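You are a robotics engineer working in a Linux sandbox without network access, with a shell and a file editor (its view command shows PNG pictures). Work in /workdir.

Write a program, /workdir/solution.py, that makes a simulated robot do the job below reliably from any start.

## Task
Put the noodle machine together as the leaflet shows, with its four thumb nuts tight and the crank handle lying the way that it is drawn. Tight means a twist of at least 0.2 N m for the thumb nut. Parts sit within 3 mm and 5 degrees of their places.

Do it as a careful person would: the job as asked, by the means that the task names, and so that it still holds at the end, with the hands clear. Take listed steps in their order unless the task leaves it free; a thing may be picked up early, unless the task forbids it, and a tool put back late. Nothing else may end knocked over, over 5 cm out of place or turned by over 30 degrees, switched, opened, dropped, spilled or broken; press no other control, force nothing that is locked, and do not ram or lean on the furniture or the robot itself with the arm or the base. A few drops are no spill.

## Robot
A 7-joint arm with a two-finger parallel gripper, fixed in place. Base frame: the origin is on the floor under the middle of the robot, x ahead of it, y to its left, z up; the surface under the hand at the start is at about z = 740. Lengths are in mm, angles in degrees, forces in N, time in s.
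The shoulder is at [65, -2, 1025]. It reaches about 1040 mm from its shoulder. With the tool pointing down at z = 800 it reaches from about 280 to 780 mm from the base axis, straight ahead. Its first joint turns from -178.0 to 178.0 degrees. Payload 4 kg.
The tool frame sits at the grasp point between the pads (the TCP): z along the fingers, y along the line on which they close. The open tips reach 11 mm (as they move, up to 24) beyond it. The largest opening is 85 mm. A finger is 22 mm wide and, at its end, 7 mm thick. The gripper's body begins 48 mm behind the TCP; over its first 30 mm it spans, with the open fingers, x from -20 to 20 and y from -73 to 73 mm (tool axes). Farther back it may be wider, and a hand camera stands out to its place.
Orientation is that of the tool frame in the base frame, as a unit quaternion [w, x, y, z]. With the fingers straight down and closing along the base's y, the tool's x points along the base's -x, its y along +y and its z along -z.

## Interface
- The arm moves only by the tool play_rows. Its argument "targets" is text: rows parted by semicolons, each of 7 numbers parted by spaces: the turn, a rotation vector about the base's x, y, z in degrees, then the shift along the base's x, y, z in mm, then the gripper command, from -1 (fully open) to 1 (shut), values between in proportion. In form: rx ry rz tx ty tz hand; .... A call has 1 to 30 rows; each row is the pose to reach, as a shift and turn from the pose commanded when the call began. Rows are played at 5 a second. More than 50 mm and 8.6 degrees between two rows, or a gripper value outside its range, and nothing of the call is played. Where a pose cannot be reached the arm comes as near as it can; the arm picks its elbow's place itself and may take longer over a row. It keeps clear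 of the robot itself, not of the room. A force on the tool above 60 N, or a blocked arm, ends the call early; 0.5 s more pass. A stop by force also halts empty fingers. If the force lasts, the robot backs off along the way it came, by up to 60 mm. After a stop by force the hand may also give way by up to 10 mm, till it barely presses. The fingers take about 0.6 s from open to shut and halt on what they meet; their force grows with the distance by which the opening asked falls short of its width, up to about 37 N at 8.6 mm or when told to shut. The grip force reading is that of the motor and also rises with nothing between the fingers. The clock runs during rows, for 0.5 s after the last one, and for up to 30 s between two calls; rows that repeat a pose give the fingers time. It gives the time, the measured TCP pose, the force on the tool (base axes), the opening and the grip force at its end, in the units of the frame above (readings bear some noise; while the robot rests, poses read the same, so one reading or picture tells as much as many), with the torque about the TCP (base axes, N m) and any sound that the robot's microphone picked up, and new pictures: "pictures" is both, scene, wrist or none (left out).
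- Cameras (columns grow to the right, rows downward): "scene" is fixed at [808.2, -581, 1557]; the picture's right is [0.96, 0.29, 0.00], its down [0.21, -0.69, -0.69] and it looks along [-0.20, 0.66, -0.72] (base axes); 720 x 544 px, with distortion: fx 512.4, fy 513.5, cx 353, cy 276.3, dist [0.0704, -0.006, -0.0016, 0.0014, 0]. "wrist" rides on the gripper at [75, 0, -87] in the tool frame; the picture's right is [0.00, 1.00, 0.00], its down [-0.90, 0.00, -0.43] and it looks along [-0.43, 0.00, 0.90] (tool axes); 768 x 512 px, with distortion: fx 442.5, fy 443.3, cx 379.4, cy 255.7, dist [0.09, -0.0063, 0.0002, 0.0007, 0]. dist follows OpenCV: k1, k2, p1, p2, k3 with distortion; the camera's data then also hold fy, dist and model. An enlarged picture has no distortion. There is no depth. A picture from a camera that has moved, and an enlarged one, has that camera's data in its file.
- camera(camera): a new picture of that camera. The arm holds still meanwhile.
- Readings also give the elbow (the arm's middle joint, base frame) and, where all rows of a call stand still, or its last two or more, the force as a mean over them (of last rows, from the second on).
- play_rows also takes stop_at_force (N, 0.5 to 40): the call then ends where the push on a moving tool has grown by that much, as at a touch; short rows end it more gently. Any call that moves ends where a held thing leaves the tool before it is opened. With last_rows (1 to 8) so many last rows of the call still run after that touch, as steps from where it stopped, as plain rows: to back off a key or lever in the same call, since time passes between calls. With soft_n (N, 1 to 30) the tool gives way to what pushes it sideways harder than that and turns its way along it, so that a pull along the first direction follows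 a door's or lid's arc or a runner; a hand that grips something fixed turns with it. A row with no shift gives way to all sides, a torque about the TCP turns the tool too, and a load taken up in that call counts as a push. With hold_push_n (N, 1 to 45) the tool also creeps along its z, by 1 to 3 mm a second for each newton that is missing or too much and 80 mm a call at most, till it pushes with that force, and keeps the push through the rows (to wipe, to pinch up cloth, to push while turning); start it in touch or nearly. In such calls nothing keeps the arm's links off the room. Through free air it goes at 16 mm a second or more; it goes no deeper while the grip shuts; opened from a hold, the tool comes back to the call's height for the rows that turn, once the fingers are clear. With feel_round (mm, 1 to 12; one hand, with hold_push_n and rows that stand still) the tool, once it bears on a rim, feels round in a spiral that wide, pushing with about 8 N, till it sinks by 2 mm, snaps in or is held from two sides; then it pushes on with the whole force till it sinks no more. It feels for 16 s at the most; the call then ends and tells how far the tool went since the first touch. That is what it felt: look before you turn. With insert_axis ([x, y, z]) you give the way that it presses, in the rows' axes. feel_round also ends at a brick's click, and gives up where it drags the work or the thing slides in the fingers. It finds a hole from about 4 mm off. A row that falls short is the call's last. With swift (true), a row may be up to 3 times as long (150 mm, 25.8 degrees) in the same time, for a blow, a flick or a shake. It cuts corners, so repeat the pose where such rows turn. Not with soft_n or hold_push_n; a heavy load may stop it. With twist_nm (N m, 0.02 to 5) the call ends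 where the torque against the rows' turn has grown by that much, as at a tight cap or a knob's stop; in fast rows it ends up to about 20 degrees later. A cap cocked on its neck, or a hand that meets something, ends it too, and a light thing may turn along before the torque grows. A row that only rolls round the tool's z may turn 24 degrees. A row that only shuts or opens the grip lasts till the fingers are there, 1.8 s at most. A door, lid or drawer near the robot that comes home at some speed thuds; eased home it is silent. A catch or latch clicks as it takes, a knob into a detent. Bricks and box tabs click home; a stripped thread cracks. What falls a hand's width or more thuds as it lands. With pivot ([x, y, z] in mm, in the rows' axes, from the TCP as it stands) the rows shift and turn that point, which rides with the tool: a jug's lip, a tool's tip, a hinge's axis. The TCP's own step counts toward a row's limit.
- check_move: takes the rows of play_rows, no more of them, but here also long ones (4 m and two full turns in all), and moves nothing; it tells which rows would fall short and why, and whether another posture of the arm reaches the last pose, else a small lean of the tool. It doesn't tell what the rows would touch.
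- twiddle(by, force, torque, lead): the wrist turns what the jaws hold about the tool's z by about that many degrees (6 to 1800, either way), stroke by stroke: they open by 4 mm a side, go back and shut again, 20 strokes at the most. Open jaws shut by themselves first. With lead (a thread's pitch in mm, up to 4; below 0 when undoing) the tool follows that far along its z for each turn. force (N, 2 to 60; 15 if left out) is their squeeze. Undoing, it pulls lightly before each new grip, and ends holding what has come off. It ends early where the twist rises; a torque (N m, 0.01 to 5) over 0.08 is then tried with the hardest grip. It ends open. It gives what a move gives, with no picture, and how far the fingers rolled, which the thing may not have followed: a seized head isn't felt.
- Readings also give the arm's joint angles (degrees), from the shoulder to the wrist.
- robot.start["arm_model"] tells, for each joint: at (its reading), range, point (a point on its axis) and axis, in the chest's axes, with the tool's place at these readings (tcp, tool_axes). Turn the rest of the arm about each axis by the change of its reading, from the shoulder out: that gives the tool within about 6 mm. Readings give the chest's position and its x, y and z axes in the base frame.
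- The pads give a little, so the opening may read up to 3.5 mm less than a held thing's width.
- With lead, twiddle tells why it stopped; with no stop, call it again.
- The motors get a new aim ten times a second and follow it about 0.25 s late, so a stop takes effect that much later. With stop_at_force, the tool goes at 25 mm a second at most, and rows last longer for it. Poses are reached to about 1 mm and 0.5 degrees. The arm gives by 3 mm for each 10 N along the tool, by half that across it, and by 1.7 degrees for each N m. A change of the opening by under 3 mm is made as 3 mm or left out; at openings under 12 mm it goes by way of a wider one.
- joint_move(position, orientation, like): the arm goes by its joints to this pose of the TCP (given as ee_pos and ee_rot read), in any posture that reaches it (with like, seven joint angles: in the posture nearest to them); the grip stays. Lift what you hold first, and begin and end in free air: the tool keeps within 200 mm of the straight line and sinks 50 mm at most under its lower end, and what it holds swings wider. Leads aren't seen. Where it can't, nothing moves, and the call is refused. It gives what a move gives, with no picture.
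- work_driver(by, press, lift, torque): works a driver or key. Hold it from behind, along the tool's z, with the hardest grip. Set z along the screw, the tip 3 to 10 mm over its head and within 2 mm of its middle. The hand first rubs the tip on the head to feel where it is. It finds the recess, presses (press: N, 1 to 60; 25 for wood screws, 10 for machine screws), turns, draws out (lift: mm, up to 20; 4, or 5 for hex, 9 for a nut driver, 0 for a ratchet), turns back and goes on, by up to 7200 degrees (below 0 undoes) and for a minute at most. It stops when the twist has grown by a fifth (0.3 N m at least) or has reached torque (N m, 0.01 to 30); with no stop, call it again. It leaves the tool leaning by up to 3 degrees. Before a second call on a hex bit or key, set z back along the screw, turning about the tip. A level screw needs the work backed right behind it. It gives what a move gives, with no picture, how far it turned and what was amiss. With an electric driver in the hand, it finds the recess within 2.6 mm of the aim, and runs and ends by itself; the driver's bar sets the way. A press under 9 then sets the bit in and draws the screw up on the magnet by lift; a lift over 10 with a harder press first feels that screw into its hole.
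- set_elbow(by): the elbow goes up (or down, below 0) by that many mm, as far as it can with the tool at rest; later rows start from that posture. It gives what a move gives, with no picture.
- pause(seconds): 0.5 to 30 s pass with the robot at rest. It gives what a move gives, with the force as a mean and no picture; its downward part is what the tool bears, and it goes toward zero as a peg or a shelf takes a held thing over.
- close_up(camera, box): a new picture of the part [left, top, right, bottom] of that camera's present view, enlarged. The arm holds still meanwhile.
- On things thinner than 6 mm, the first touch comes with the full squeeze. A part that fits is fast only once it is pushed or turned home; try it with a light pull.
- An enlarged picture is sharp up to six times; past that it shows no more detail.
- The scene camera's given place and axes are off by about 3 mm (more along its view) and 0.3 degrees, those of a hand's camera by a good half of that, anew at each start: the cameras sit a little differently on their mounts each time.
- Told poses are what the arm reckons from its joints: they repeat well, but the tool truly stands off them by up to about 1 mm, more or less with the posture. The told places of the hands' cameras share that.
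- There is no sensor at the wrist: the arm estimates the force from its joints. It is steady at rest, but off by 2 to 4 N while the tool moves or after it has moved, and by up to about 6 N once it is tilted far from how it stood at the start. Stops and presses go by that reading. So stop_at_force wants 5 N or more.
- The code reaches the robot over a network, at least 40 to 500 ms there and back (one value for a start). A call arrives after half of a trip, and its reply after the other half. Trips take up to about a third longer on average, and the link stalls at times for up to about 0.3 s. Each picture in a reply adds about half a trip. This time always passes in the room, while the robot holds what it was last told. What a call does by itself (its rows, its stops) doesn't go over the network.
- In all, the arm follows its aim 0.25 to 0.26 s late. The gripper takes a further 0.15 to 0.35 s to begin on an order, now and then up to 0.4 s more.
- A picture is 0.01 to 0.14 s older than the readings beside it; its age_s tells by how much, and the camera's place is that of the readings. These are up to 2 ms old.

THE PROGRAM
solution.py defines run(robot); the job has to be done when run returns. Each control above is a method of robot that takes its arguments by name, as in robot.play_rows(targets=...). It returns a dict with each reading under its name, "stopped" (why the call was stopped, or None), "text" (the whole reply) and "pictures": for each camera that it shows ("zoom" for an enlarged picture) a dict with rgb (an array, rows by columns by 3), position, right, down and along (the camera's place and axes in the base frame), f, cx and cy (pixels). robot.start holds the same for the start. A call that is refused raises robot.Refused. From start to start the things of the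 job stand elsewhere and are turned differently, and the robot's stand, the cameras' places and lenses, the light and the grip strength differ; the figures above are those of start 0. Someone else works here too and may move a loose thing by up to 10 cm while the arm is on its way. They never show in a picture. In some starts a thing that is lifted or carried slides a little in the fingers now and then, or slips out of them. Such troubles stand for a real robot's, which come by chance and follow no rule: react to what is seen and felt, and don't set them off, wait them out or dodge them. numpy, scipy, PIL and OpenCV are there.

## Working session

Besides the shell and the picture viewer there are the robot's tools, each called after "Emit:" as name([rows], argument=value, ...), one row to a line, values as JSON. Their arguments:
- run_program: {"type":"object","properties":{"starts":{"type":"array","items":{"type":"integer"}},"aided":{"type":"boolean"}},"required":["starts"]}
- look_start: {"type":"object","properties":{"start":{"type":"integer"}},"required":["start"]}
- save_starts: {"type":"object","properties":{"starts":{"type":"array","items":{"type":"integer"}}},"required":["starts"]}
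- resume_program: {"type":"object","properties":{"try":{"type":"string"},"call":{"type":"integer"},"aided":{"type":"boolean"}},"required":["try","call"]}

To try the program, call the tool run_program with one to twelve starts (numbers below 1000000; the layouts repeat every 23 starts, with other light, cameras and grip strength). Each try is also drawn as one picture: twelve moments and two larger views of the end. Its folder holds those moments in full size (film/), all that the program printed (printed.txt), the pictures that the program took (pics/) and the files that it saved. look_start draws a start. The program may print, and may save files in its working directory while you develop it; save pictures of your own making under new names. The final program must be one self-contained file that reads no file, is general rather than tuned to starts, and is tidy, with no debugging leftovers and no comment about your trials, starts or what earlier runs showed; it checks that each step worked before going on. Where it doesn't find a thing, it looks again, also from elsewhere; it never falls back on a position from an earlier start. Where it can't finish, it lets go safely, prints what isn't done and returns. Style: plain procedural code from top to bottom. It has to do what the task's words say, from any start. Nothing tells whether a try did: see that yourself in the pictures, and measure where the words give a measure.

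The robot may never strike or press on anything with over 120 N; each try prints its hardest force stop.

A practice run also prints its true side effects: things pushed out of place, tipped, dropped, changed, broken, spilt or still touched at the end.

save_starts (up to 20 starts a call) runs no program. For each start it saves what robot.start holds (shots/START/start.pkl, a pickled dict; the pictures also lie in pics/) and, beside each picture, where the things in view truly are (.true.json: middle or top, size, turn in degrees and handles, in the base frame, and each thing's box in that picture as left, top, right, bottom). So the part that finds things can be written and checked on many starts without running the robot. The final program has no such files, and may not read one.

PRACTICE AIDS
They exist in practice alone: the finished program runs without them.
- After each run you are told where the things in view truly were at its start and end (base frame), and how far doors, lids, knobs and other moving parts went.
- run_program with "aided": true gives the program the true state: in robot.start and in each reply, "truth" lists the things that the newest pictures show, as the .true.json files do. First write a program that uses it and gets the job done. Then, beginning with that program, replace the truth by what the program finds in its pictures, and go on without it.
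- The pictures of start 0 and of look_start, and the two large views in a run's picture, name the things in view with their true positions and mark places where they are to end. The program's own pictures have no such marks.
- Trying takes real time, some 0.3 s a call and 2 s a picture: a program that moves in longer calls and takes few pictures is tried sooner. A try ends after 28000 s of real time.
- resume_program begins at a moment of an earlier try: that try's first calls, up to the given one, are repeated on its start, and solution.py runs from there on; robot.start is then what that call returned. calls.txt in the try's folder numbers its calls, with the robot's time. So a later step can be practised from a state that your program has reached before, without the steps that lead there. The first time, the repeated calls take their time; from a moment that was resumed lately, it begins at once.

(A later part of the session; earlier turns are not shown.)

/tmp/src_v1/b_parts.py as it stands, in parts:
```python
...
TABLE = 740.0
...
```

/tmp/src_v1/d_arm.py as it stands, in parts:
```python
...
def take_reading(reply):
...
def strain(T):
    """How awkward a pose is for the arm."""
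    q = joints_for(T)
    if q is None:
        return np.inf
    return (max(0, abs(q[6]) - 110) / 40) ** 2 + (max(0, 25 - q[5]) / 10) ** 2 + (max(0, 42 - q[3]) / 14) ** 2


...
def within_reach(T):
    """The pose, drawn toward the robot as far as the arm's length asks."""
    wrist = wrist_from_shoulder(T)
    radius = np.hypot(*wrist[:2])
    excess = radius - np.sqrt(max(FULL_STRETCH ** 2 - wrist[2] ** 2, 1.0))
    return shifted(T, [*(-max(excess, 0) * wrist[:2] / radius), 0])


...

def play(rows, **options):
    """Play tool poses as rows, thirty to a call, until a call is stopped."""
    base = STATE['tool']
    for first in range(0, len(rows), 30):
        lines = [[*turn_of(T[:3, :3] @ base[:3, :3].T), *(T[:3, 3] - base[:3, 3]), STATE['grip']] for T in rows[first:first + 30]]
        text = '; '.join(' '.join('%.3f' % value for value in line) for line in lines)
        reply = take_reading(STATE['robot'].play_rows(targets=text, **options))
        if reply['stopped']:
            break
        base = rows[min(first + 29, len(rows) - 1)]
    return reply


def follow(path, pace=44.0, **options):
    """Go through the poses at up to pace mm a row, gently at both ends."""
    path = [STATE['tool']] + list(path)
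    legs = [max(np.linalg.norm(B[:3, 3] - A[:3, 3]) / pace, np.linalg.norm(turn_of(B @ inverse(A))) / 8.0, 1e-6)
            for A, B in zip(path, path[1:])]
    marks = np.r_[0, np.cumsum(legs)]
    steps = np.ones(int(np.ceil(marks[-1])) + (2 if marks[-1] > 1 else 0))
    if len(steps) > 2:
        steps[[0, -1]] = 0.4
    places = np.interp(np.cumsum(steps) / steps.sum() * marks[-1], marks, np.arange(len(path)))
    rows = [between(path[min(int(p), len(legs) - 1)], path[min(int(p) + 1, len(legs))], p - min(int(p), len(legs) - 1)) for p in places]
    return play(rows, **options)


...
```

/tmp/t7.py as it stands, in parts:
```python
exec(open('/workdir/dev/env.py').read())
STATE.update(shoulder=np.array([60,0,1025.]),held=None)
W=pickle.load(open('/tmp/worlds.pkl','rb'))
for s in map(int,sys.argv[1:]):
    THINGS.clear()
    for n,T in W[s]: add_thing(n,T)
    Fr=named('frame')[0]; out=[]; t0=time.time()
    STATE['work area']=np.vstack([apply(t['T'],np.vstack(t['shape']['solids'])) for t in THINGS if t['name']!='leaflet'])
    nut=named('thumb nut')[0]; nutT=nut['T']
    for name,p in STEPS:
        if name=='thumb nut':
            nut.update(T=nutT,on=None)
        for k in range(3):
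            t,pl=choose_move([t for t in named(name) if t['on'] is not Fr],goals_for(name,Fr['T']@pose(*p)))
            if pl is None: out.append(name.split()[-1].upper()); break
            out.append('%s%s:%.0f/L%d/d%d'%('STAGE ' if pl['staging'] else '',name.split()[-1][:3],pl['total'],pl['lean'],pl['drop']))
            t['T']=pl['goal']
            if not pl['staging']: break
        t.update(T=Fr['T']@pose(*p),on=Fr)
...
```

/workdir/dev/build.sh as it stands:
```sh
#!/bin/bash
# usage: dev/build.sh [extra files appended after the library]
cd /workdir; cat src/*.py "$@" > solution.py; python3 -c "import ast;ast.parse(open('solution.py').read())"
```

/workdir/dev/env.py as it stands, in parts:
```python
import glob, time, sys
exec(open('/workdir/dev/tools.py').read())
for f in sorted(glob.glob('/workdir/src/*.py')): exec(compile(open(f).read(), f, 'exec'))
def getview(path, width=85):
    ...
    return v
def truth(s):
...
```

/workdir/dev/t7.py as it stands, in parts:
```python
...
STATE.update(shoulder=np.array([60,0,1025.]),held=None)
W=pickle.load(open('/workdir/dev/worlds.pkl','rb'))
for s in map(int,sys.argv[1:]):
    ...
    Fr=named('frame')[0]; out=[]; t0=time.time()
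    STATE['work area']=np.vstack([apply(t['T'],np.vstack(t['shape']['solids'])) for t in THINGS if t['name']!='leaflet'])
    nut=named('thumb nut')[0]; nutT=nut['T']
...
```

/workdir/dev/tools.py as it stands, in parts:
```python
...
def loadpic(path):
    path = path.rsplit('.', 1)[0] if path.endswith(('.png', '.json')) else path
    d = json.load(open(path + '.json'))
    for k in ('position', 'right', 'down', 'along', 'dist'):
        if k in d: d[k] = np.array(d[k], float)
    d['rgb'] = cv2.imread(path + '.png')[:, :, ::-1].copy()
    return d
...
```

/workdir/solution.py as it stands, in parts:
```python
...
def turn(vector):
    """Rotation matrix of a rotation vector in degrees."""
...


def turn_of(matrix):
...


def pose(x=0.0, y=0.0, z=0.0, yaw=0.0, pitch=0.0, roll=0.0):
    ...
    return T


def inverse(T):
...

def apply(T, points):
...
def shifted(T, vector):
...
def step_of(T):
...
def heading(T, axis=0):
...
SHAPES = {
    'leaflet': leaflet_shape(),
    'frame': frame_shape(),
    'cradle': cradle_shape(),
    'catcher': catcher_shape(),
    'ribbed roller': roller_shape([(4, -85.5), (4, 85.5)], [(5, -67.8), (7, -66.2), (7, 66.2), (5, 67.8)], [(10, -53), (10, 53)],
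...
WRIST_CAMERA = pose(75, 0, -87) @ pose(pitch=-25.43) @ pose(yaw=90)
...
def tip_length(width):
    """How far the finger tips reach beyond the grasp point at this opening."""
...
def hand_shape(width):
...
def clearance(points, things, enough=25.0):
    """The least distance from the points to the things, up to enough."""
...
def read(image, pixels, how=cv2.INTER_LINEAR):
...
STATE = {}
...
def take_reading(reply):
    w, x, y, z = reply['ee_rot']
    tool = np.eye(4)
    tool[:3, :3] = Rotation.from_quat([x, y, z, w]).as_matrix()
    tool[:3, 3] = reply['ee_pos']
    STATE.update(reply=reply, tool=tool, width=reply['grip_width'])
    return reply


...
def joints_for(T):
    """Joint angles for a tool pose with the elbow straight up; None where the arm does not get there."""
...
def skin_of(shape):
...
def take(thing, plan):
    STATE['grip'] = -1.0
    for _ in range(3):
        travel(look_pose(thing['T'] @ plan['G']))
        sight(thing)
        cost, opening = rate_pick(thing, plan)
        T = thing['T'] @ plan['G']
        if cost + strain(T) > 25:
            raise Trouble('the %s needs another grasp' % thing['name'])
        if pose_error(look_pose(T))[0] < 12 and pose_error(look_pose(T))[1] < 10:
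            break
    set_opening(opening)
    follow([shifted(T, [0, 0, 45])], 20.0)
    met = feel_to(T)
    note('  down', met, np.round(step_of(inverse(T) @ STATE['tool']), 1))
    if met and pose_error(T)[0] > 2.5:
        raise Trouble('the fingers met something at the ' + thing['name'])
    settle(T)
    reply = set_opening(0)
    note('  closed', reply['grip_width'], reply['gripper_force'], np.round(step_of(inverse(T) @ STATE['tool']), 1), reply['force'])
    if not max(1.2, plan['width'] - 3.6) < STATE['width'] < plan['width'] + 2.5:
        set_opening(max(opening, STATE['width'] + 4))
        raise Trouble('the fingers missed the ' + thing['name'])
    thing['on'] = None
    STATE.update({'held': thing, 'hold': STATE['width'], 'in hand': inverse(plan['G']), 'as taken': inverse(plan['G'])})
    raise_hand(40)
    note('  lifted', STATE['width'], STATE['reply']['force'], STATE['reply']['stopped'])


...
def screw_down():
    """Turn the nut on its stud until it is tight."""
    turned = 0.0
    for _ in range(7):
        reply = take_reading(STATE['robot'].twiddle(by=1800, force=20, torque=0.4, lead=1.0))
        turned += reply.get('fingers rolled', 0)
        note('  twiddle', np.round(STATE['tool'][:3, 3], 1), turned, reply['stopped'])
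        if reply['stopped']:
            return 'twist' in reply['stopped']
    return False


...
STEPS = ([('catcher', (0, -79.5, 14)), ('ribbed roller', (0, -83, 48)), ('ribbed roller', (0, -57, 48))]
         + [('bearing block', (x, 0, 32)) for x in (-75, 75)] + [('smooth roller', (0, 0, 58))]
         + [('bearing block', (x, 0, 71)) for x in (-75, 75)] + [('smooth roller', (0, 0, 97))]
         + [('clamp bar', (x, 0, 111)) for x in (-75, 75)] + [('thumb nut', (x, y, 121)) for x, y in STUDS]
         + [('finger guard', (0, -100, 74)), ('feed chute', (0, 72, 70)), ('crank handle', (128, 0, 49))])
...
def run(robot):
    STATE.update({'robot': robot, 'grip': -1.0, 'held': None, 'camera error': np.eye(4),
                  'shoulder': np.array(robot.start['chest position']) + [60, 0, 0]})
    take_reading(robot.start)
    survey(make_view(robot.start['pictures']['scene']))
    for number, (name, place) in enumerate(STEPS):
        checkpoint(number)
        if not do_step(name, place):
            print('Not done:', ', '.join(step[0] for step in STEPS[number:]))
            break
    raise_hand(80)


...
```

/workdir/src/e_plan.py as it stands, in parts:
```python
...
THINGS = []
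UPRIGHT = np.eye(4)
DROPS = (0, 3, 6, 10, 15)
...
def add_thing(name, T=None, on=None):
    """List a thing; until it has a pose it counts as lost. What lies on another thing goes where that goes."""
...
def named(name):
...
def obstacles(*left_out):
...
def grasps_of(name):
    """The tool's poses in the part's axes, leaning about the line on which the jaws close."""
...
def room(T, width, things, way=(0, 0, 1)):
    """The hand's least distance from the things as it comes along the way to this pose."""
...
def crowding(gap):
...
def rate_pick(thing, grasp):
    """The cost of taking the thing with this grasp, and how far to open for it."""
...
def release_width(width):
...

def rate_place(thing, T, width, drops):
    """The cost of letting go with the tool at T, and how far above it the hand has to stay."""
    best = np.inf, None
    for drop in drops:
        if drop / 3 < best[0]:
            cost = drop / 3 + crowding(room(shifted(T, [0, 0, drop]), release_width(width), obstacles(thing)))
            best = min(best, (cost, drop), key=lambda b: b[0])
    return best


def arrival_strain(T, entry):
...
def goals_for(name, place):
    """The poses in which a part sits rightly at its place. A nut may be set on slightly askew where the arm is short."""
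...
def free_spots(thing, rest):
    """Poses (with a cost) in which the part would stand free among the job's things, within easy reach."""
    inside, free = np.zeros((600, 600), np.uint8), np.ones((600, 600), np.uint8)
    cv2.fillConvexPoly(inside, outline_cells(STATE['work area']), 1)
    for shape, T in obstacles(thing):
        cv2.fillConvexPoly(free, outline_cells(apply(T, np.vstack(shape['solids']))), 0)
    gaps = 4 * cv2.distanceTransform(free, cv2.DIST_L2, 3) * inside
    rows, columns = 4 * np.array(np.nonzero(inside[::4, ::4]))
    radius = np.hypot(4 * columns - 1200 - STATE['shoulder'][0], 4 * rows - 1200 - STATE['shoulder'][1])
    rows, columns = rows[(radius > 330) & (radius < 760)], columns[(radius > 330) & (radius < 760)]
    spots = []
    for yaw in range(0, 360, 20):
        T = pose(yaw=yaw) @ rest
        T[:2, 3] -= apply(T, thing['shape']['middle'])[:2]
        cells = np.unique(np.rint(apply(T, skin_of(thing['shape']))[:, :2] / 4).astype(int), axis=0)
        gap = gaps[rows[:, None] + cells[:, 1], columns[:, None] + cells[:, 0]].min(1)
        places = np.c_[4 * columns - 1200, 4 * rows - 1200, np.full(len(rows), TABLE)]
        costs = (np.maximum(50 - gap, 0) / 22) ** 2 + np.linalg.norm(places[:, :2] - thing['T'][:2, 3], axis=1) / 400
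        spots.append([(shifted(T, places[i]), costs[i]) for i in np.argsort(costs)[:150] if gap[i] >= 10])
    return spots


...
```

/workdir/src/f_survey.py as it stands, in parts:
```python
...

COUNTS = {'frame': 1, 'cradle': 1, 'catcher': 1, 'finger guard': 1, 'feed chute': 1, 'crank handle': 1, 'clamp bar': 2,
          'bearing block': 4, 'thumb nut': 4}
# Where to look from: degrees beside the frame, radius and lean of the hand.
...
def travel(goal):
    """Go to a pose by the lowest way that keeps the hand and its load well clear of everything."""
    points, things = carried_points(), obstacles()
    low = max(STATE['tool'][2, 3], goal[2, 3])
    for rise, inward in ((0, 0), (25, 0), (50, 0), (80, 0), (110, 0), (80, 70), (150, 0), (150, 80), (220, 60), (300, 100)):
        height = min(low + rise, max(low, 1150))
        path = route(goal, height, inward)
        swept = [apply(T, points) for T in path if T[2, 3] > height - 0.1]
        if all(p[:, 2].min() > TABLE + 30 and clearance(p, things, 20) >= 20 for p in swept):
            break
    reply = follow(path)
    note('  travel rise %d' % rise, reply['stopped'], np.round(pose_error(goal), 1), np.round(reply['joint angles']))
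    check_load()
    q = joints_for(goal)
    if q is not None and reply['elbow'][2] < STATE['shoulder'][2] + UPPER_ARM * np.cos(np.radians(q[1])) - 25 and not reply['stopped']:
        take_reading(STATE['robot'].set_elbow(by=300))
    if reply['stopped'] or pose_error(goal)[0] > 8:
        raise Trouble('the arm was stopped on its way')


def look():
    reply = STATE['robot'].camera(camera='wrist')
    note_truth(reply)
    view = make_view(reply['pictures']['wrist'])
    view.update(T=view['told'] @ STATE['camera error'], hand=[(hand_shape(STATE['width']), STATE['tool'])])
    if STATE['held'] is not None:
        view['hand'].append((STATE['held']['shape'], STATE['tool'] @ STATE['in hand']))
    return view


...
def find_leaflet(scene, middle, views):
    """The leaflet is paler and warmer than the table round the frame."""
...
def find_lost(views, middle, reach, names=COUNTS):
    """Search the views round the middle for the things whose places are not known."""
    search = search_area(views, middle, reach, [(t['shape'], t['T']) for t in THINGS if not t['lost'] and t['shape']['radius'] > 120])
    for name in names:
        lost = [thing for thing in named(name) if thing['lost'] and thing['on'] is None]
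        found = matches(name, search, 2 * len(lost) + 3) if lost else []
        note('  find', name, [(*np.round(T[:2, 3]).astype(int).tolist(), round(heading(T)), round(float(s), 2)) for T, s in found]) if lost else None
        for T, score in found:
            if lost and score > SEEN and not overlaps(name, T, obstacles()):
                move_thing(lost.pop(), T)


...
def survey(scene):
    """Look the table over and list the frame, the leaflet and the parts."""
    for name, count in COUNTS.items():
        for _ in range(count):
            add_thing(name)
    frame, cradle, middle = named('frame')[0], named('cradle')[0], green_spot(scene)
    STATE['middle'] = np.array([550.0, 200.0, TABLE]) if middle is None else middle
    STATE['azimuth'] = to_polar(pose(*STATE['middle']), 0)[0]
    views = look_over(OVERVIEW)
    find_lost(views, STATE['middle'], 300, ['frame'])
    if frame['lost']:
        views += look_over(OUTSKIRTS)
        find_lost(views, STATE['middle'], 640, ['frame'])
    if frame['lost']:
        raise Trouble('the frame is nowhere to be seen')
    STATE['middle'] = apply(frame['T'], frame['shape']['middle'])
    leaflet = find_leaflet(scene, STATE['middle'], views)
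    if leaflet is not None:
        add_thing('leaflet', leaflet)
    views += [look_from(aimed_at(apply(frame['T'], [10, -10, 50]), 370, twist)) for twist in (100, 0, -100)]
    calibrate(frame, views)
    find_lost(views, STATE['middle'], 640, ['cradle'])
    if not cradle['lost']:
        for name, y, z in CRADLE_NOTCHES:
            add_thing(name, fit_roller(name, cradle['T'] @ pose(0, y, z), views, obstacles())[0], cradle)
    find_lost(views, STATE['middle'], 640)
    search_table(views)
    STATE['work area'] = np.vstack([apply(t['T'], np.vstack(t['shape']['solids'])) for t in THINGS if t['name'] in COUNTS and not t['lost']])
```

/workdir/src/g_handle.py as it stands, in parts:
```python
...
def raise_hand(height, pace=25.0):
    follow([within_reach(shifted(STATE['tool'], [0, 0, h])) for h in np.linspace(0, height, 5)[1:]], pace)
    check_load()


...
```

```bash
cd /workdir && cat > dev/mock.py <<'E'
# crude offline stand-in for the robot: only to exercise the program's branches
# usage: python3 dev/mock.py LAYOUT [first_step] [event ...]   events: move:N:dx:dy:dyaw (at Nth approach), drop:N:rest, slide:N:dz:pitch, frame:N:dx:dy
import sys, os, pickle, runpy, time, glob, numpy as np, cv2
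exec(open('/workdir/dev/tools.py').read())
layout, first, events = int(sys.argv[1]), int(sys.argv[2]), [e.split(':') for e in sys.argv[3:]]
os.makedirs('/tmp/mock%d' % layout, exist_ok=True); os.chdir('/tmp/mock%d' % layout); open('log.txt', 'w')
P = {}; exec(compile(open('/workdir/solution.py').read(), 'solution.py', 'exec'), P)
globals().update({k: P[k] for k in 'pose inverse apply nudge shifted SHAPES hand_shape clearance skin_of WRIST_CAMERA joints_for ConvexHull Rotation turn heading tip_length step_of STEPS box'.split()})
rng = np.random.default_rng(layout)
W = [{'name': n, 'T': T.copy()} for n, T in pickle.load(open('/workdir/dev/worlds.pkl', 'rb'))[layout]]
F = [t for t in W if t['name'] == 'frame'][0]
while sum(t['name'] == 'thumb nut' for t in W) < 4:
    T = F['T'] @ pose(rng.uniform(-200, 420), rng.uniform(-200, -60)); 
    if clearance(apply(T, skin_of(SHAPES['thumb nut'])), [(SHAPES[t['name']], t['T']) for t in W], 40) >= 35 and 340 < np.hypot(T[0, 3] - 60, T[1, 3]) < 760: W.append({'name': 'thumb nut', 'T': T})
FACES = {}
def faces(key, shape):
    if key not in FACES:
        FACES[key] = []
        for s in shape['solids']:
            h = ConvexHull(s); FACES[key].append((s[h.simplices], h.equations[:, :3]))
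    return FACES[key]
COL = {'frame': (40, 110, 80), 'bearing block': (170, 130, 40), 'finger guard': (190, 50, 40), 'catcher': (235, 235, 230), 'clamp bar': (50, 50, 55), 'cradle': (190, 150, 90), 'leaflet': (230, 225, 210), 'hand': (30, 30, 30)}
class Refused(Exception): pass
class Robot:
    Refused = Refused
    def __init__(s):
        s.tool, s.width, s.held, s.t, s.picks, s.turns, s.near = pose(248, 387, 1051, 180) @ pose(roll=180), 85.0, None, 0.0, 0, 0, 0
        s.start = s.reply(); s.start['pictures'] = {'scene': loadpic(glob.glob('/workdir/shots/%d/pics/*scene.png' % layout)[0])}
    def reply(s, stopped=None, **more):
        x, y, z, w = Rotation.from_matrix(s.tool[:3, :3]).as_quat(); q = joints_for(s.tool) if 'shoulder' in P['STATE'] else None
        s.t += 1
        return dict({'time': s.t, 'ee_pos': list(s.tool[:3, 3]), 'ee_rot': [w, x, y, z], 'grip_width': s.width, 'gripper_force': 0, 'force': [0, 0, 0], 'wrist_torque': [0, 0, 0], 'stopped': stopped, 'text': '',
                     'joint angles': list(q) if q is not None else [0] * 7, 'elbow': [0, 0, 1500], 'chest position': [0, 0, 1025.0]}, **more)
    def others(s): return [(SHAPES[t['name']], t['T']) for t in W if t is not s.held]
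    def release(s, rest=None):
        t, s.held = s.held, None; sh = SHAPES[t['name']]
        for n, p in STEPS:
            d = (inverse(F['T'] @ pose(*p)) @ t['T'])[:3, 3]
            if n == t['name'] and np.hypot(*d[:2]) < 3 and -3 < d[2] < 17 and rest is None:
                t['T'][:3, 3] = (F['T'] @ pose(*p))[:3, 3]; t['in'] = True; return
        if rest is not None: t['T'] = pose(*t['T'][:2, 3] + rng.uniform(-20, 20, 2), 800, heading(t['T']) + 20, *rest)
        t['T'][2, 3] -= apply(t['T'], np.vstack(sh['solids']))[:, 2].min() - 740
    def play_rows(s, targets, stop_at_force=None, **o):
        rows = np.array([r.split() for r in targets.split(';')], float); base = s.tool.copy(); assert len(rows) <= 30
        d = np.diff(np.vstack([np.zeros(7), rows]), axis=0)
        if np.linalg.norm(d[:, 3:6], axis=1).max() > 50.01 or np.linalg.norm(d[:, :3], axis=1).max() > 12: raise Refused('row too long')
        for r in rows:
            T = shifted(base, r[3:6]); T[:3, :3] = turn(r[:3]) @ base[:3, :3]
            moving = np.linalg.norm(T[:3, 3] - s.tool[:3, 3]) > 0.5
            if moving and T[2, 3] < 1000:
                pts = apply(T, hand_shape(s.width)['skin'])
                if s.held and not s.held['name'] in ('thumb nut', 'clamp bar', 'finger guard', 'feed chute', 'crank handle'): pts = np.vstack([pts, apply(T @ s.inhand, skin_of(SHAPES[s.held['name']]))])
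                hit = [t['name'] for t in W if t is not s.held and clearance(pts, [(SHAPES[t['name']], t['T'])], 1) < -2.6]
                if hit or pts[:, 2].min() < 737:
                    print('   mock: contact', hit, 'guarded' if stop_at_force else 'UNGUARDED', np.round(T[:3, 3])); return s.reply('force')
            s.tool = T
            if s.held:
                s.held['T'] = T @ s.inhand
                for e in events:
                    if e[0] in ('drop', 'slide', 'frame') and int(e[1]) == s.picks and T[2, 3] > s.z0 + 30:
                        print('   mock:', e); e[1] = -1
                        if e[0] == 'drop': s.release([float(v) for v in e[2:4]]); s.width = 0.0; return s.reply('the held thing left the tool')
                        if e[0] == 'slide': s.inhand = pose(0, 0, float(e[2]), pitch=float(e[3])) @ s.inhand
                        if e[0] == 'frame':
                            for t in W:
                                if t is F or t.get('in'): t['T'] = shifted(t['T'], [float(e[2]), float(e[3]), 0])
            want = (1 - r[6]) * 42.5
            if want > s.width + 1:
                s.width = want
                if s.held: s.release()
            elif want < s.width - 1 and not s.held:
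                while s.width > want and not s.held:
                    s.width = max(want, s.width - 0.5); z = tip_length(s.width)
                    pads = [apply(T, [(x, k * s.width / 2, z - h) for x in np.arange(-11, 12, 2.) for h in np.arange(0, 36, 2.)]) for k in (-1, 1)]
                    for t in W:
                        if np.linalg.norm(t['T'][:3, 3] - T[:3, 3]) < 200 and all(clearance(p, [(SHAPES[t['name']], t['T'])], 2) < 0.3 for p in pads) or \
                           np.linalg.norm(t['T'][:3, 3] - T[:3, 3]) < 200 and sum(clearance(p, [(SHAPES[t['name']], t['T'])], 4) for p in pads) < 0.2:
                            s.held, s.inhand, s.z0 = t, inverse(T) @ t['T'], T[2, 3]; s.picks += 1; t['in'] = False
        return s.reply()
    def twiddle(s, **o):
        s.turns += 1
        if s.held: s.release()
        s.width = 38.0
        return s.reply('the twist at the wrist rose to the torque asked for' if s.turns % 3 == 0 else None, **{'fingers rolled': 750.0})
    def set_elbow(s, **o): return s.reply()
    def pause(s, **o): return s.reply()
    def camera(s, camera):
        if camera == 'scene': return s.reply(pictures=s.start['pictures'])
        if not s.held and s.tool[2, 3] < 880 and s.width > 80:
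            s.near += 1
            for e in events:
                if e[0] == 'move' and int(e[1]) == s.near:
                    t = min((t for t in W if not t.get('in') and t is not F), key=lambda t: np.linalg.norm(apply(t['T'], SHAPES[t['name']]['middle']) - (s.tool @ pose(z=85))[:3, 3]))
                    group = [u for u in W if u['name'] == 'cradle' or 'roller' in u['name'] and not u.get('in')] if t['name'] == 'cradle' or 'roller' in t['name'] else [t]
                    M = pose(*t['T'][:3, 3] + [float(e[2]), float(e[3]), 0], float(e[4])) @ pose(*-t['T'][:3, 3])
                    for u in group: u['T'] = M @ u['T']
                    print('   mock: moved', t['name'])
        C = s.tool @ WRIST_CAMERA; k = 2; im = np.full((512 * k, 768 * k, 3), (150, 152, 160), np.uint8); polys = []
        for key, shape, T in [(t['name'], SHAPES[t['name']], t['T']) for t in W] + [(('hand', round(s.width)), hand_shape(s.width), s.tool)]:
            M = inverse(C) @ T
            for tri, n in faces(key, shape):
                p = tri @ M[:3, :3].T + M[:3, 3]; shade = 0.7 + 0.3 * (n @ T[:3, :3].T) @ [0.5, 0.3, 0.8]
                ok = (((n @ M[:3, :3].T) * p[:, 0]).sum(1) < 0) & (p[..., 2].min(1) > 5)
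                order = apply(T, tri.reshape(-1, 3))[:, 2].min() * 1000 + apply(T, tri.reshape(-1, 3))[:, 2].max() * 300 - np.linalg.norm(p.mean((0, 1))) * 30
                polys += [(order, ((q[:, :2] / q[:, 2:] * 442.5 + [379.4, 255.7] + 0.5) * k - 0.5) * 16, np.array(COL.get(key if isinstance(key, str) else 'hand', (105, 100, 100))) * g) for q, g in zip(p[ok], shade[ok])]
        for _, q, c in sorted(polys, key=lambda p: p[0]):
            if abs(q).max() < 1e6: cv2.fillConvexPoly(im, q.astype(np.int32), c.tolist(), cv2.LINE_8, 4)
        im = np.clip(cv2.resize(im, (768, 512), interpolation=cv2.INTER_AREA) + rng.normal(0, 1.5, (512, 768, 3)), 0, 255).astype(np.uint8)
        cv2.imwrite('%03d.png' % s.t, im[..., ::-1])
        return s.reply(pictures={'wrist': {'rgb': im, 'position': C[:3, 3], 'right': C[:3, 0], 'down': C[:3, 1], 'along': C[:3, 2], 'f': 442.5, 'cx': 379.4, 'cy': 255.7}})
if first: P['STEPS'][:] = P['STEPS'][:first] if first > 0 else P['STEPS'][first:]
t0 = time.time(); P['run'](Robot())
print('mock', layout, 'placed', sum(bool(t.get('in')) for t in W), 'of', len(STEPS), '%.0fs' % (time.time() - t0))
E
cat > /tmp/t10.py <<'E'
exec(open('/workdir/dev/env.py').read())
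STATE.update(shoulder=np.array([60,0,1025.]),held=None)
note=lambda *a: print(*a)
W=pickle.load(open('dev/worlds.pkl','rb'))
s=14; scene=getview(glob.glob(f'shots/{s}/pics/*scene.png')[0]); F=[T for n,T in W[s] if n=='frame'][0]
L=find_leaflet(scene,F[:3,3],[scene]); print(np.round(step_of(inverse(F)@L)))
W[s]=[(n,L if n=='leaflet' else T) for n,T in W[s]]; pickle.dump(W,open('dev/worlds.pkl','wb'))
E
python3 /tmp/t10.py; sed -i 's/if lost and score > SEEN and not/if lost and score > (0.24 if name == "frame" else SEEN) and not/' src/f_survey.py; dev/build.sh; export OMP_NUM_THREADS=1 OPENBLAS_NUM_THREADS=1; (timeout 560 python3 dev/mock.py 3 0 > /tmp/a.txt 2>&1 & timeout 560 python3 dev/mock.py 16 5 move:2:50:-30:20 drop:6:0:0 > /tmp/b.txt 2>&1; wait); tail -20 /tmp/a.txt /tmp/b.txt
```

```text
leaflet [830. 290. 740.] -44 [0.9  0.19 0.37 0.33 0.34 0.24 0.37 0.36 0.23 0.9  0.55 0.21]
[257. 124.  -0.   0.   0.  -1.]tail: option used in invalid context -- 2
```

```bash
cd /workdir && cat /tmp/a.txt /tmp/b.txt | cut -c1-200 | tail -n 40; grep -E "TROUBLE|STEP" /tmp/mock16/log.txt | cut -c1-170
```

```text
   mock: contact ['ribbed roller'] UNGUARDED [355. 398. 817.]
bearing block: row too long
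   mock: contact ['ribbed roller'] UNGUARDED [355. 398. 817.]
bearing block: row too long
   mock: contact ['smooth roller'] guarded [391. 428. 846.]
crank handle: row too long
mock 3 placed 18 of 18 129s
   mock: moved catcher
   mock: ['drop', '6', '0', '0']
bearing block: the bearing block slipped out of the fingers
mock 16 placed 5 of 5 89s
STEP catcher (0, -79.5, 14) staging True cost 4.3 lean 8 drop 0 opening 24 width 4.8 [782. 101. 740.] t=18
STEP catcher (0, -79.5, 14) staging False cost 1.8 lean 16 drop 0 opening 59 width 39.4 [720. 128. 740.] t=32
STEP ribbed roller (0, -83, 48) staging False cost 0.2 lean 0 drop 0 opening 44 width 24.4 [308. 583. 762.] t=48
STEP ribbed roller (0, -57, 48) staging False cost 5.2 lean 8 drop 10 opening 44 width 24.4 [352. 618. 762.] t=63
STEP bearing block (-75, 0, 32) staging False cost 1.2 lean 0 drop 0 opening 41 width 21.6 [355. 435. 740.] t=78
STEP bearing block (75, 0, 32) staging False cost 6.2 lean 0 drop 15 opening 41 width 21.6 [614.  60. 740.] t=93
TROUBLE the bearing block slipped out of the fingers t=101
STEP bearing block (75, 0, 32) staging False cost 6.2 lean 0 drop 15 opening 41 width 21.6 [621.  44. 740.] t=103
```

```bash
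cd /workdir
python3 - <<'E'
p='/workdir/src/d_arm.py'; s=open(p).read()
old=s[s.index("def play("):s.index("def follow")]
s=s.replace(old,'''def play(rows, **options):
    """Play tool poses as rows, in calls of up to thirty rows and under half a turn, until a call is stopped."""
    base, lines = STATE['tool'], []
    for number, T in enumerate(rows, 1):
        turned = turn_of(T[:3, :3] @ base[:3, :3].T)
        lines.append(' '.join('%.3f' % value for value in (*turned, *(T[:3, 3] - base[:3, 3]), STATE['grip'])))
        if number == len(rows) or len(lines) == 30 or np.linalg.norm(turned) > 140:
            if take_reading(STATE['robot'].play_rows(targets='; '.join(lines), **options))['stopped']:
                break
            base, lines = T, []
    return STATE['reply']


''')
open(p,'w').write(s)
p='/workdir/src/e_plan.py'; s=open(p).read()
s=s.replace('''def rate_place(thing, T, width, drops):''','''def way_out(T):
    """The steepest way up that runs along the pads."""
    way = np.array([0, 0, 1.0]) - T[2, 1] * T[:3, 1]
    return way / np.linalg.norm(way)


def rate_place(thing, T, width, drops):''')
s=s.replace('''            cost = drop / 3 + crowding(room(shifted(T, [0, 0, drop]), release_width(width), obstacles(thing)))
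''','''            ways = [(0, 0, 1)] + [way_out(T) * 0.3] * bool(abs(T[2, 1]) > 0.1)
            cost = drop / 3 + crowding(min(room(shifted(T, [0, 0, drop]), release_width(width), obstacles(thing), way) for way in ways))
''')
open(p,'w').write(s)
p='/workdir/src/g_handle.py'; s=open(p).read()
s=s.replace('''    follow([within_reach(shifted(STATE['tool'], [0, 0, h])) for h in np.linspace(0, height, 5)[1:]], pace)
''','''    free = shifted(STATE['tool'], 20 * way_out(STATE['tool']) * (STATE['held'] is None))
    follow([within_reach(shifted(free, [0, 0, h])) for h in np.linspace(0, height - (free - STATE['tool'])[2, 3], 5)], pace)
''')
open(p,'w').write(s)
E
dev/build.sh; export OMP_NUM_THREADS=1 OPENBLAS_NUM_THREADS=1; (timeout 560 python3 dev/mock.py 3 0 slide:3:5:0 frame:4:40:20 > /tmp/a.txt 2>&1 & timeout 560 python3 dev/mock.py 14 0 move:3:-40:-20:10 > /tmp/b.txt 2>&1; wait); cat /tmp/a.txt /tmp/b.txt | cut -c1-200 | tail -n 40; grep -hE "TROUBLE|staging True" /tmp/mock{3,14}/log.txt | cut -c1-170
```

```text
   mock: ['slide', '3', '5', '0']
   mock: ['frame', '4', '40', '20']
bearing block: the frame is not where it was
   mock: contact ['smooth roller'] guarded [431. 448. 846.]
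mock 3 placed 18 of 18 167s
catcher: there is no way to bring the catcher to its place
Traceback (most recent call last):
  File "/workdir/dev/mock.py", line 112, in <module>
    t0 = time.time(); P['run'](Robot())
                      ~~~~~~~~^^^^^^^^^
  File "solution.py", line 1444, in run
    if not do_step(name, place):
           ~~~~~~~^^^^^^^^^^^^^
  File "solution.py", line 1423, in do_step
    recover()
    ~~~~~~~^^
  File "solution.py", line 1406, in recover
    review(lost[0] if lost else STATE['trouble spot'])
                                ~~~~~^^^^^^^^^^^^^^^^
KeyError: 'trouble spot'
TROUBLE the frame is not where it was t=75
STEP thumb nut (75, 24.5, 121) staging True cost 0.6 lean 16 drop 0 opening 45 width 25.3 [496. 619. 740.] t=257
STEP crank handle (128, 0, 49) staging True cost 0.5 lean 0 drop 0 opening 27 width 7.0 [458. 193. 740.] t=324
TROUBLE there is no way to bring the catcher to its place t=18
```

```bash
cd /workdir && cat > /tmp/t11.py <<'E'
exec(open('/workdir/dev/env.py').read())
STATE.update(shoulder=np.array([60,0,1025.]),held=None)
W=pickle.load(open('/workdir/dev/worlds.pkl','rb'))
for n,T in W[14]: add_thing(n,T)
t=named('catcher')[0]; goals=goals_for('catcher',STEPS[0][1]); print(np.round(step_of(t['T'])))
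for g in grasps_of('catcher'):
    s=strain(t['T']@g['G'])
    if s<20: print(g['width'],g['lean'],np.round(g['G'][:3,3]),round(s,1),np.round(joints_for(t['T']@g['G'])),rate_pick(t,g),'goal',round(arrival_strain(goals[0][0]@g['G'],goals[0][2]),1),joints_for(goals[0][0]@g['G']) is not None and np.round(joints_for(goals[0][0]@g['G'])),rate_place(t,goals[0][0]@g['G'],g['width'],DROPS))
E
python3 /tmp/t11.py | head -30
```

```text
[957.  38. 740.   0.   0. -75.]
39.4 32 [ -0. -48.  41.] 0.0 [ -1.  72.   0.  40. -14.  39.  25.] (0.0, 59.4) goal 18.3 [ 28.  37.   0. 127.  34. -18. -16.] (0.0, 0)
39.4 32 [ -0. -48.  45.] 0.0 [ -1.  71.   0.  40. -14.  39.  25.] (0.0, 59.4) goal 17.8 [ 28.  37.   0. 127.  35. -17. -18.] (0.0, 0)
39.4 40 [ -0. -50.  40.] 0.1 [ -2.  68.   0.  54. -30.  22.  42.] (0.0, 59.4) goal 35.7 [ 26.  41.   0. 134.  24. -35.  -4.] (0.0, 0)
39.4 40 [ -0. -50.  44.] 0.1 [ -2.  68.   0.  54. -30.  23.  41.] (0.0, 59.4) goal 34.9 [ 26.  40.   0. 134.  24. -34.  -4.] (0.0, 0)
39.4 47 [ -0. -51.  40.] 1.2 [ -3.  67.   0.  63. -70.  14.  82.] (0.0, 59.4) goal 57.7 [ 24.  46.   0. 138.  21. -51.   2.] (0.0, 0)
39.4 47 [ -0. -51.  44.] 1.2 [ -3.  66.   0.  63. -68.  14.  80.] (0.0, 59.4) goal 56.6 [ 24.  45.   0. 138.  22. -50.   2.] (0.0, 0)
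2.5 32 [-66. -29.  31.] 0.1 [ 4. 73.  0. 38. -9. 38. 17.] (np.float64(2.1191970356784937), 22.5) goal 18.3 [ 40.  39.   0. 126.  12. -18.  -6.] (inf, None)
2.5 40 [-66. -31.  30.] 0.3 [  4.  69.   0.  53. -22.  20.  30.] (np.float64(2.149358244952123), 22.5) goal 37.1 [ 39.  43.   0. 133.   9. -36.  -1.] (inf, None)
2.5 47 [-66. -32.  29.] 2.4 [  3.  68.   0.  62. -67.   9.  75.] (np.float64(2.180491813721975), 22.5) goal 61.0 [ 38.  48.   0. 138.   8. -53.   1.] (inf, None)
2.5 32 [-66.  -9.  31.] 1.2 [ 5. 78.  0. 27. -8. 44. 15.] (np.float64(2.1191970356784937), 22.5) goal 16.0 [ 40.  40.   0. 123.  14. -15.  -8.] (inf, None)
2.5 40 [-66. -11.  30.] 0.0 [  4.  72.   0.  45. -18.  24.  25.] (np.float64(2.149358244952123), 22.5) goal 33.3 [ 40.  43.   0. 130.   9. -33.  -2.] (inf, None)
2.5 47 [-66. -12.  29.] 1.9 [  3.  71.   0.  55. -48.  11.  56.] (np.float64(2.180491813721975), 22.5) goal 55.2 [ 39.  48.   0. 135.   8. -49.   0.] (inf, None)
2.5 40 [-66.   9.  30.] 0.2 [  4.  76.   0.  36. -14.  29.  21.] (np.float64(2.149358244952123), 22.5) goal 29.8 [ 40.  44.   0. 126.   9. -30.  -3.] (inf, None)
2.5 47 [-66.   8.  29.] 1.1 [  4.  73.   0.  48. -35.  14.  42.] (np.float64(2.180491813721975), 22.5) goal 50.0 [ 39.  48.   0. 131.   8. -46.  -0.] (inf, None)
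2.5 40 [ 66. -31.  30.] 0.1 [ -7.  76.   0.  37. -27.  32.  40.] (np.float64(2.149358244952123), 22.5) goal 31.1 [ 17.  44.   0. 125.  38. -31. -11.] (inf, None)
2.5 47 [ 66. -32.  29.] 0.1 [ -8.  73.   0.  48. -52.  21.  66.] (np.float64(2.180491813721975), 22.5) goal 48.7 [ 15.  48.   0. 130.  34. -45.  -2.] (inf, None)
2.5 40 [ 66. -11.  30.] 1.3 [ -6.  80.   0.  26. -23.  38.  35.] (np.float64(2.149358244952123), 22.5) goal 28.7 [ 19.  44.   0. 122.  39. -29. -14.] (inf, None)
2.5 47 [ 66. -12.  29.] 0.0 [ -7.  77.   0.  40. -43.  24.  56.] (np.float64(2.180491813721975), 22.5) goal 45.2 [ 17.  48.   0. 126.  33. -42.  -4.] (inf, None)
2.5 47 [66.  8. 29.] 0.6 [ -7.  81.   0.  31. -35.  28.  47.] (np.float64(2.180491813721975), 22.5) goal 41.9 [ 18.  48.   0. 123.  33. -40.  -6.] (inf, None)
```

```bash
cd /workdir && python3 - <<'E'
p='/workdir/src/e_plan.py'; s=open(p).read()
s=s.replace("gaps = 4 * cv2.distanceTransform(free, cv2.DIST_L2, 3) * inside\n","gaps = 4 * cv2.distanceTransform(free, cv2.DIST_L2, 3)\n")
s=s.replace('''        gap = gaps[rows[:, None] + cells[:, 1], columns[:, None] + cells[:, 0]].min(1)
''','''        gap = gaps[rows[:, None] + cells[:, 1], columns[:, None] + cells[:, 0]].min(1)
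        support = inside[rows[:, None] + cells[:, 1], columns[:, None] + cells[:, 0]].mean(1)
''')
s=s.replace("costs = (np.maximum(50 - gap, 0) / 22) ** 2 + np.linalg.norm(places[:, :2] - thing['T'][:2, 3], axis=1) / 400","costs = (np.maximum(50 - gap, 0) / 22) ** 2 + 12 * (1 - support) + np.linalg.norm(places - thing['T'][:3, 3], axis=1) / 400")
s=s.replace("[:150] if gap[i] >= 10])","[:150] if gap[i] >= 8 and support[i] > 0.75])")
open(p,'w').write(s)
p='/workdir/src/f_survey.py'; s=open(p).read()
s=s.replace("STATE['work area'] = np.vstack([apply(t['T'], np.vstack(t['shape']['solids'])) for t in THINGS if t['name'] in COUNTS and not t['lost']])",
"corners = np.vstack([apply(T, np.vstack(shape['solids'])) for shape, T in obstacles()])\n    STATE['work area'] = corners[corners[:, 2] < TABLE + 5]")
s=s.replace("    STATE['azimuth'] = to_polar","    STATE['trouble spot'] = STATE['middle']\n    STATE['azimuth'] = to_polar")
open(p,'w').write(s)
p='/workdir/dev/t7.py'; s=open(p).read()
s=s.replace("STATE['work area']=np.vstack([apply(t['T'],np.vstack(t['shape']['solids'])) for t in THINGS if t['name']!='leaflet'])","c=np.vstack([apply(t['T'],np.vstack(t['shape']['solids'])) for t in THINGS]); STATE['work area']=c[c[:,2]<745]")
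open(p,'w').write(s)
E
dev/build.sh; export OMP_NUM_THREADS=1 OPENBLAS_NUM_THREADS=1; timeout 500 python3 dev/mock.py 14 1;  grep -hE "TROUBLE|STEP" /tmp/mock14/log.txt | cut -c1-170
cat > /tmp/t12.py <<'E'
exec(open('/workdir/dev/env.py').read())
STATE.update(shoulder=np.array([60,0,1025.]),held=None)
W=pickle.load(open('/workdir/dev/worlds.pkl','rb'))
for n,T in W[14]: add_thing(n,T)
c=np.vstack([apply(t['T'],np.vstack(t['shape']['solids'])) for t in THINGS]); STATE['work area']=c[c[:,2]<745]
t=named('catcher')[0]
for k,sp in enumerate(free_spots(t,UPRIGHT)):
    if sp: print(20*k,len(sp),[(np.round(T[:2,3]).tolist(),round(float(c),1)) for T,c in sp[:3]])
E
python3 /tmp/t12.py
```

```text
catcher: there is no way to bring the catcher to its place
catcher: there is no way to bring the catcher to its place
catcher: there is no way to bring the catcher to its place
catcher: there is no way to bring the catcher to its place
Not done: catcher
mock 14 placed 0 of 1 38s
TROUBLE there is no way to bring the catcher to its place t=18
TROUBLE there is no way to bring the catcher to its place t=21
TROUBLE there is no way to bring the catcher to its place t=24
TROUBLE there is no way to bring the catcher to its place t=27
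140 8 [([464.0, 208.0], 4.8), ([416.0, 240.0], 5.1), ([448.0, 208.0], 5.1)]
320 6 [([464.0, 208.0], 5.0), ([448.0, 224.0], 5.0), ([432.0, 240.0], 5.1)]
```

```bash
cd /workdir && sed -i 's/rows, columns = rows\[(radius > 330) \& (radius < 760)\], columns\[(radius > 330) \& (radius < 760)\]/rows, columns = rows[abs(radius - 600) < 270], columns[abs(radius - 600) < 270]/; s/np.argsort(costs)\[:150\] if gap/np.argsort(costs)[:400:2] if gap/' src/e_plan.py; grep -n "radius - 600" src/e_plan.py | head -1; dev/build.sh; export OMP_NUM_THREADS=1 OPENBLAS_NUM_THREADS=1; (timeout 500 python3 dev/mock.py 14 1 &  python3 /tmp/t12.py; wait);  grep -hE "TROUBLE|STEP" /tmp/mock14/log.txt | cut -c1-170
```

```text
185:    rows, columns = rows[abs(radius - 600) < 270], columns[abs(radius - 600) < 270]
0 13 [([928.0, 32.0], 0.1), ([928.0, 16.0], 0.2), ([912.0, 32.0], 0.9)]
20 13 [([928.0, 32.0], 0.1), ([928.0, 0.0], 0.4), ([928.0, 48.0], 0.7)]
40 14 [([928.0, 32.0], 0.5), ([912.0, 64.0], 0.7), ([896.0, 80.0], 0.8)]
60 13 [([928.0, 32.0], 0.1), ([928.0, 16.0], 0.4), ([912.0, 64.0], 0.9)]
80 14 [([912.0, 32.0], 0.1), ([912.0, 48.0], 0.3), ([928.0, 48.0], 0.6)]
100 15 [([928.0, 32.0], 0.1), ([896.0, 48.0], 0.2), ([896.0, 32.0], 0.3)]
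120 15 [([928.0, 32.0], 0.1), ([912.0, 48.0], 0.1), ([912.0, 64.0], 0.2)]
140 17 [([928.0, 48.0], 0.1), ([912.0, 64.0], 0.2), ([896.0, 64.0], 0.8)]
160 11 [([928.0, 48.0], 0.3), ([912.0, 64.0], 0.7), ([912.0, 48.0], 1.2)]
180 14 [([928.0, 32.0], 0.1), ([928.0, 16.0], 0.2), ([912.0, 64.0], 0.8)]
200 12 [([928.0, 32.0], 0.1), ([928.0, -0.0], 0.4), ([928.0, 48.0], 0.7)]
220 14 [([928.0, 32.0], 0.5), ([912.0, 64.0], 0.7), ([896.0, 80.0], 0.8)]
240 13 [([928.0, 32.0], 0.1), ([928.0, 16.0], 0.5), ([912.0, 64.0], 0.9)]
260 15 [([912.0, 32.0], 0.1), ([912.0, 48.0], 0.3), ([928.0, 48.0], 0.6)]
280 15 [([928.0, 32.0], 0.1), ([896.0, 48.0], 0.2), ([896.0, 32.0], 0.3)]
300 14 [([928.0, 32.0], 0.1), ([912.0, 48.0], 0.1), ([912.0, 64.0], 0.2)]
320 17 [([928.0, 48.0], 0.1), ([912.0, 64.0], 0.2), ([896.0, 64.0], 0.8)]
340 11 [([928.0, 48.0], 0.3), ([912.0, 64.0], 0.7), ([912.0, 48.0], 1.2)]
   mock: contact [] guarded [820.  98. 767.]
mock 14 placed 1 of 1 38s
STEP catcher (0, -79.5, 14) staging True cost 12.9 lean 40 drop 0 opening 22 width 2.5 [957.  38. 740.] t=18
STEP catcher (0, -79.5, 14) staging False cost 0.8 lean 24 drop 0 opening 14 width 4.8 [864.  48. 740.] t=32
```

```bash
cd /workdir && ls && wc -l src/*.py && cat dev/build.sh
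```

```text
dev
pics
runs
shots
solution.py
src
start0
  160 src/a_geometry.py
  137 src/b_parts.py
  166 src/c_vision.py
   83 src/c_wsearch.py
  148 src/d_arm.py
  235 src/e_plan.py
  243 src/f_survey.py
  237 src/g_handle.py
   41 src/h_job.py
   20 src/z_dev.py
 1470 total
#!/bin/bash
# usage: dev/build.sh [extra files appended after the library]
cd /workdir; cat src/*.py "$@" > solution.py; python3 -c "import ast;ast.parse(open('solution.py').read())"
```

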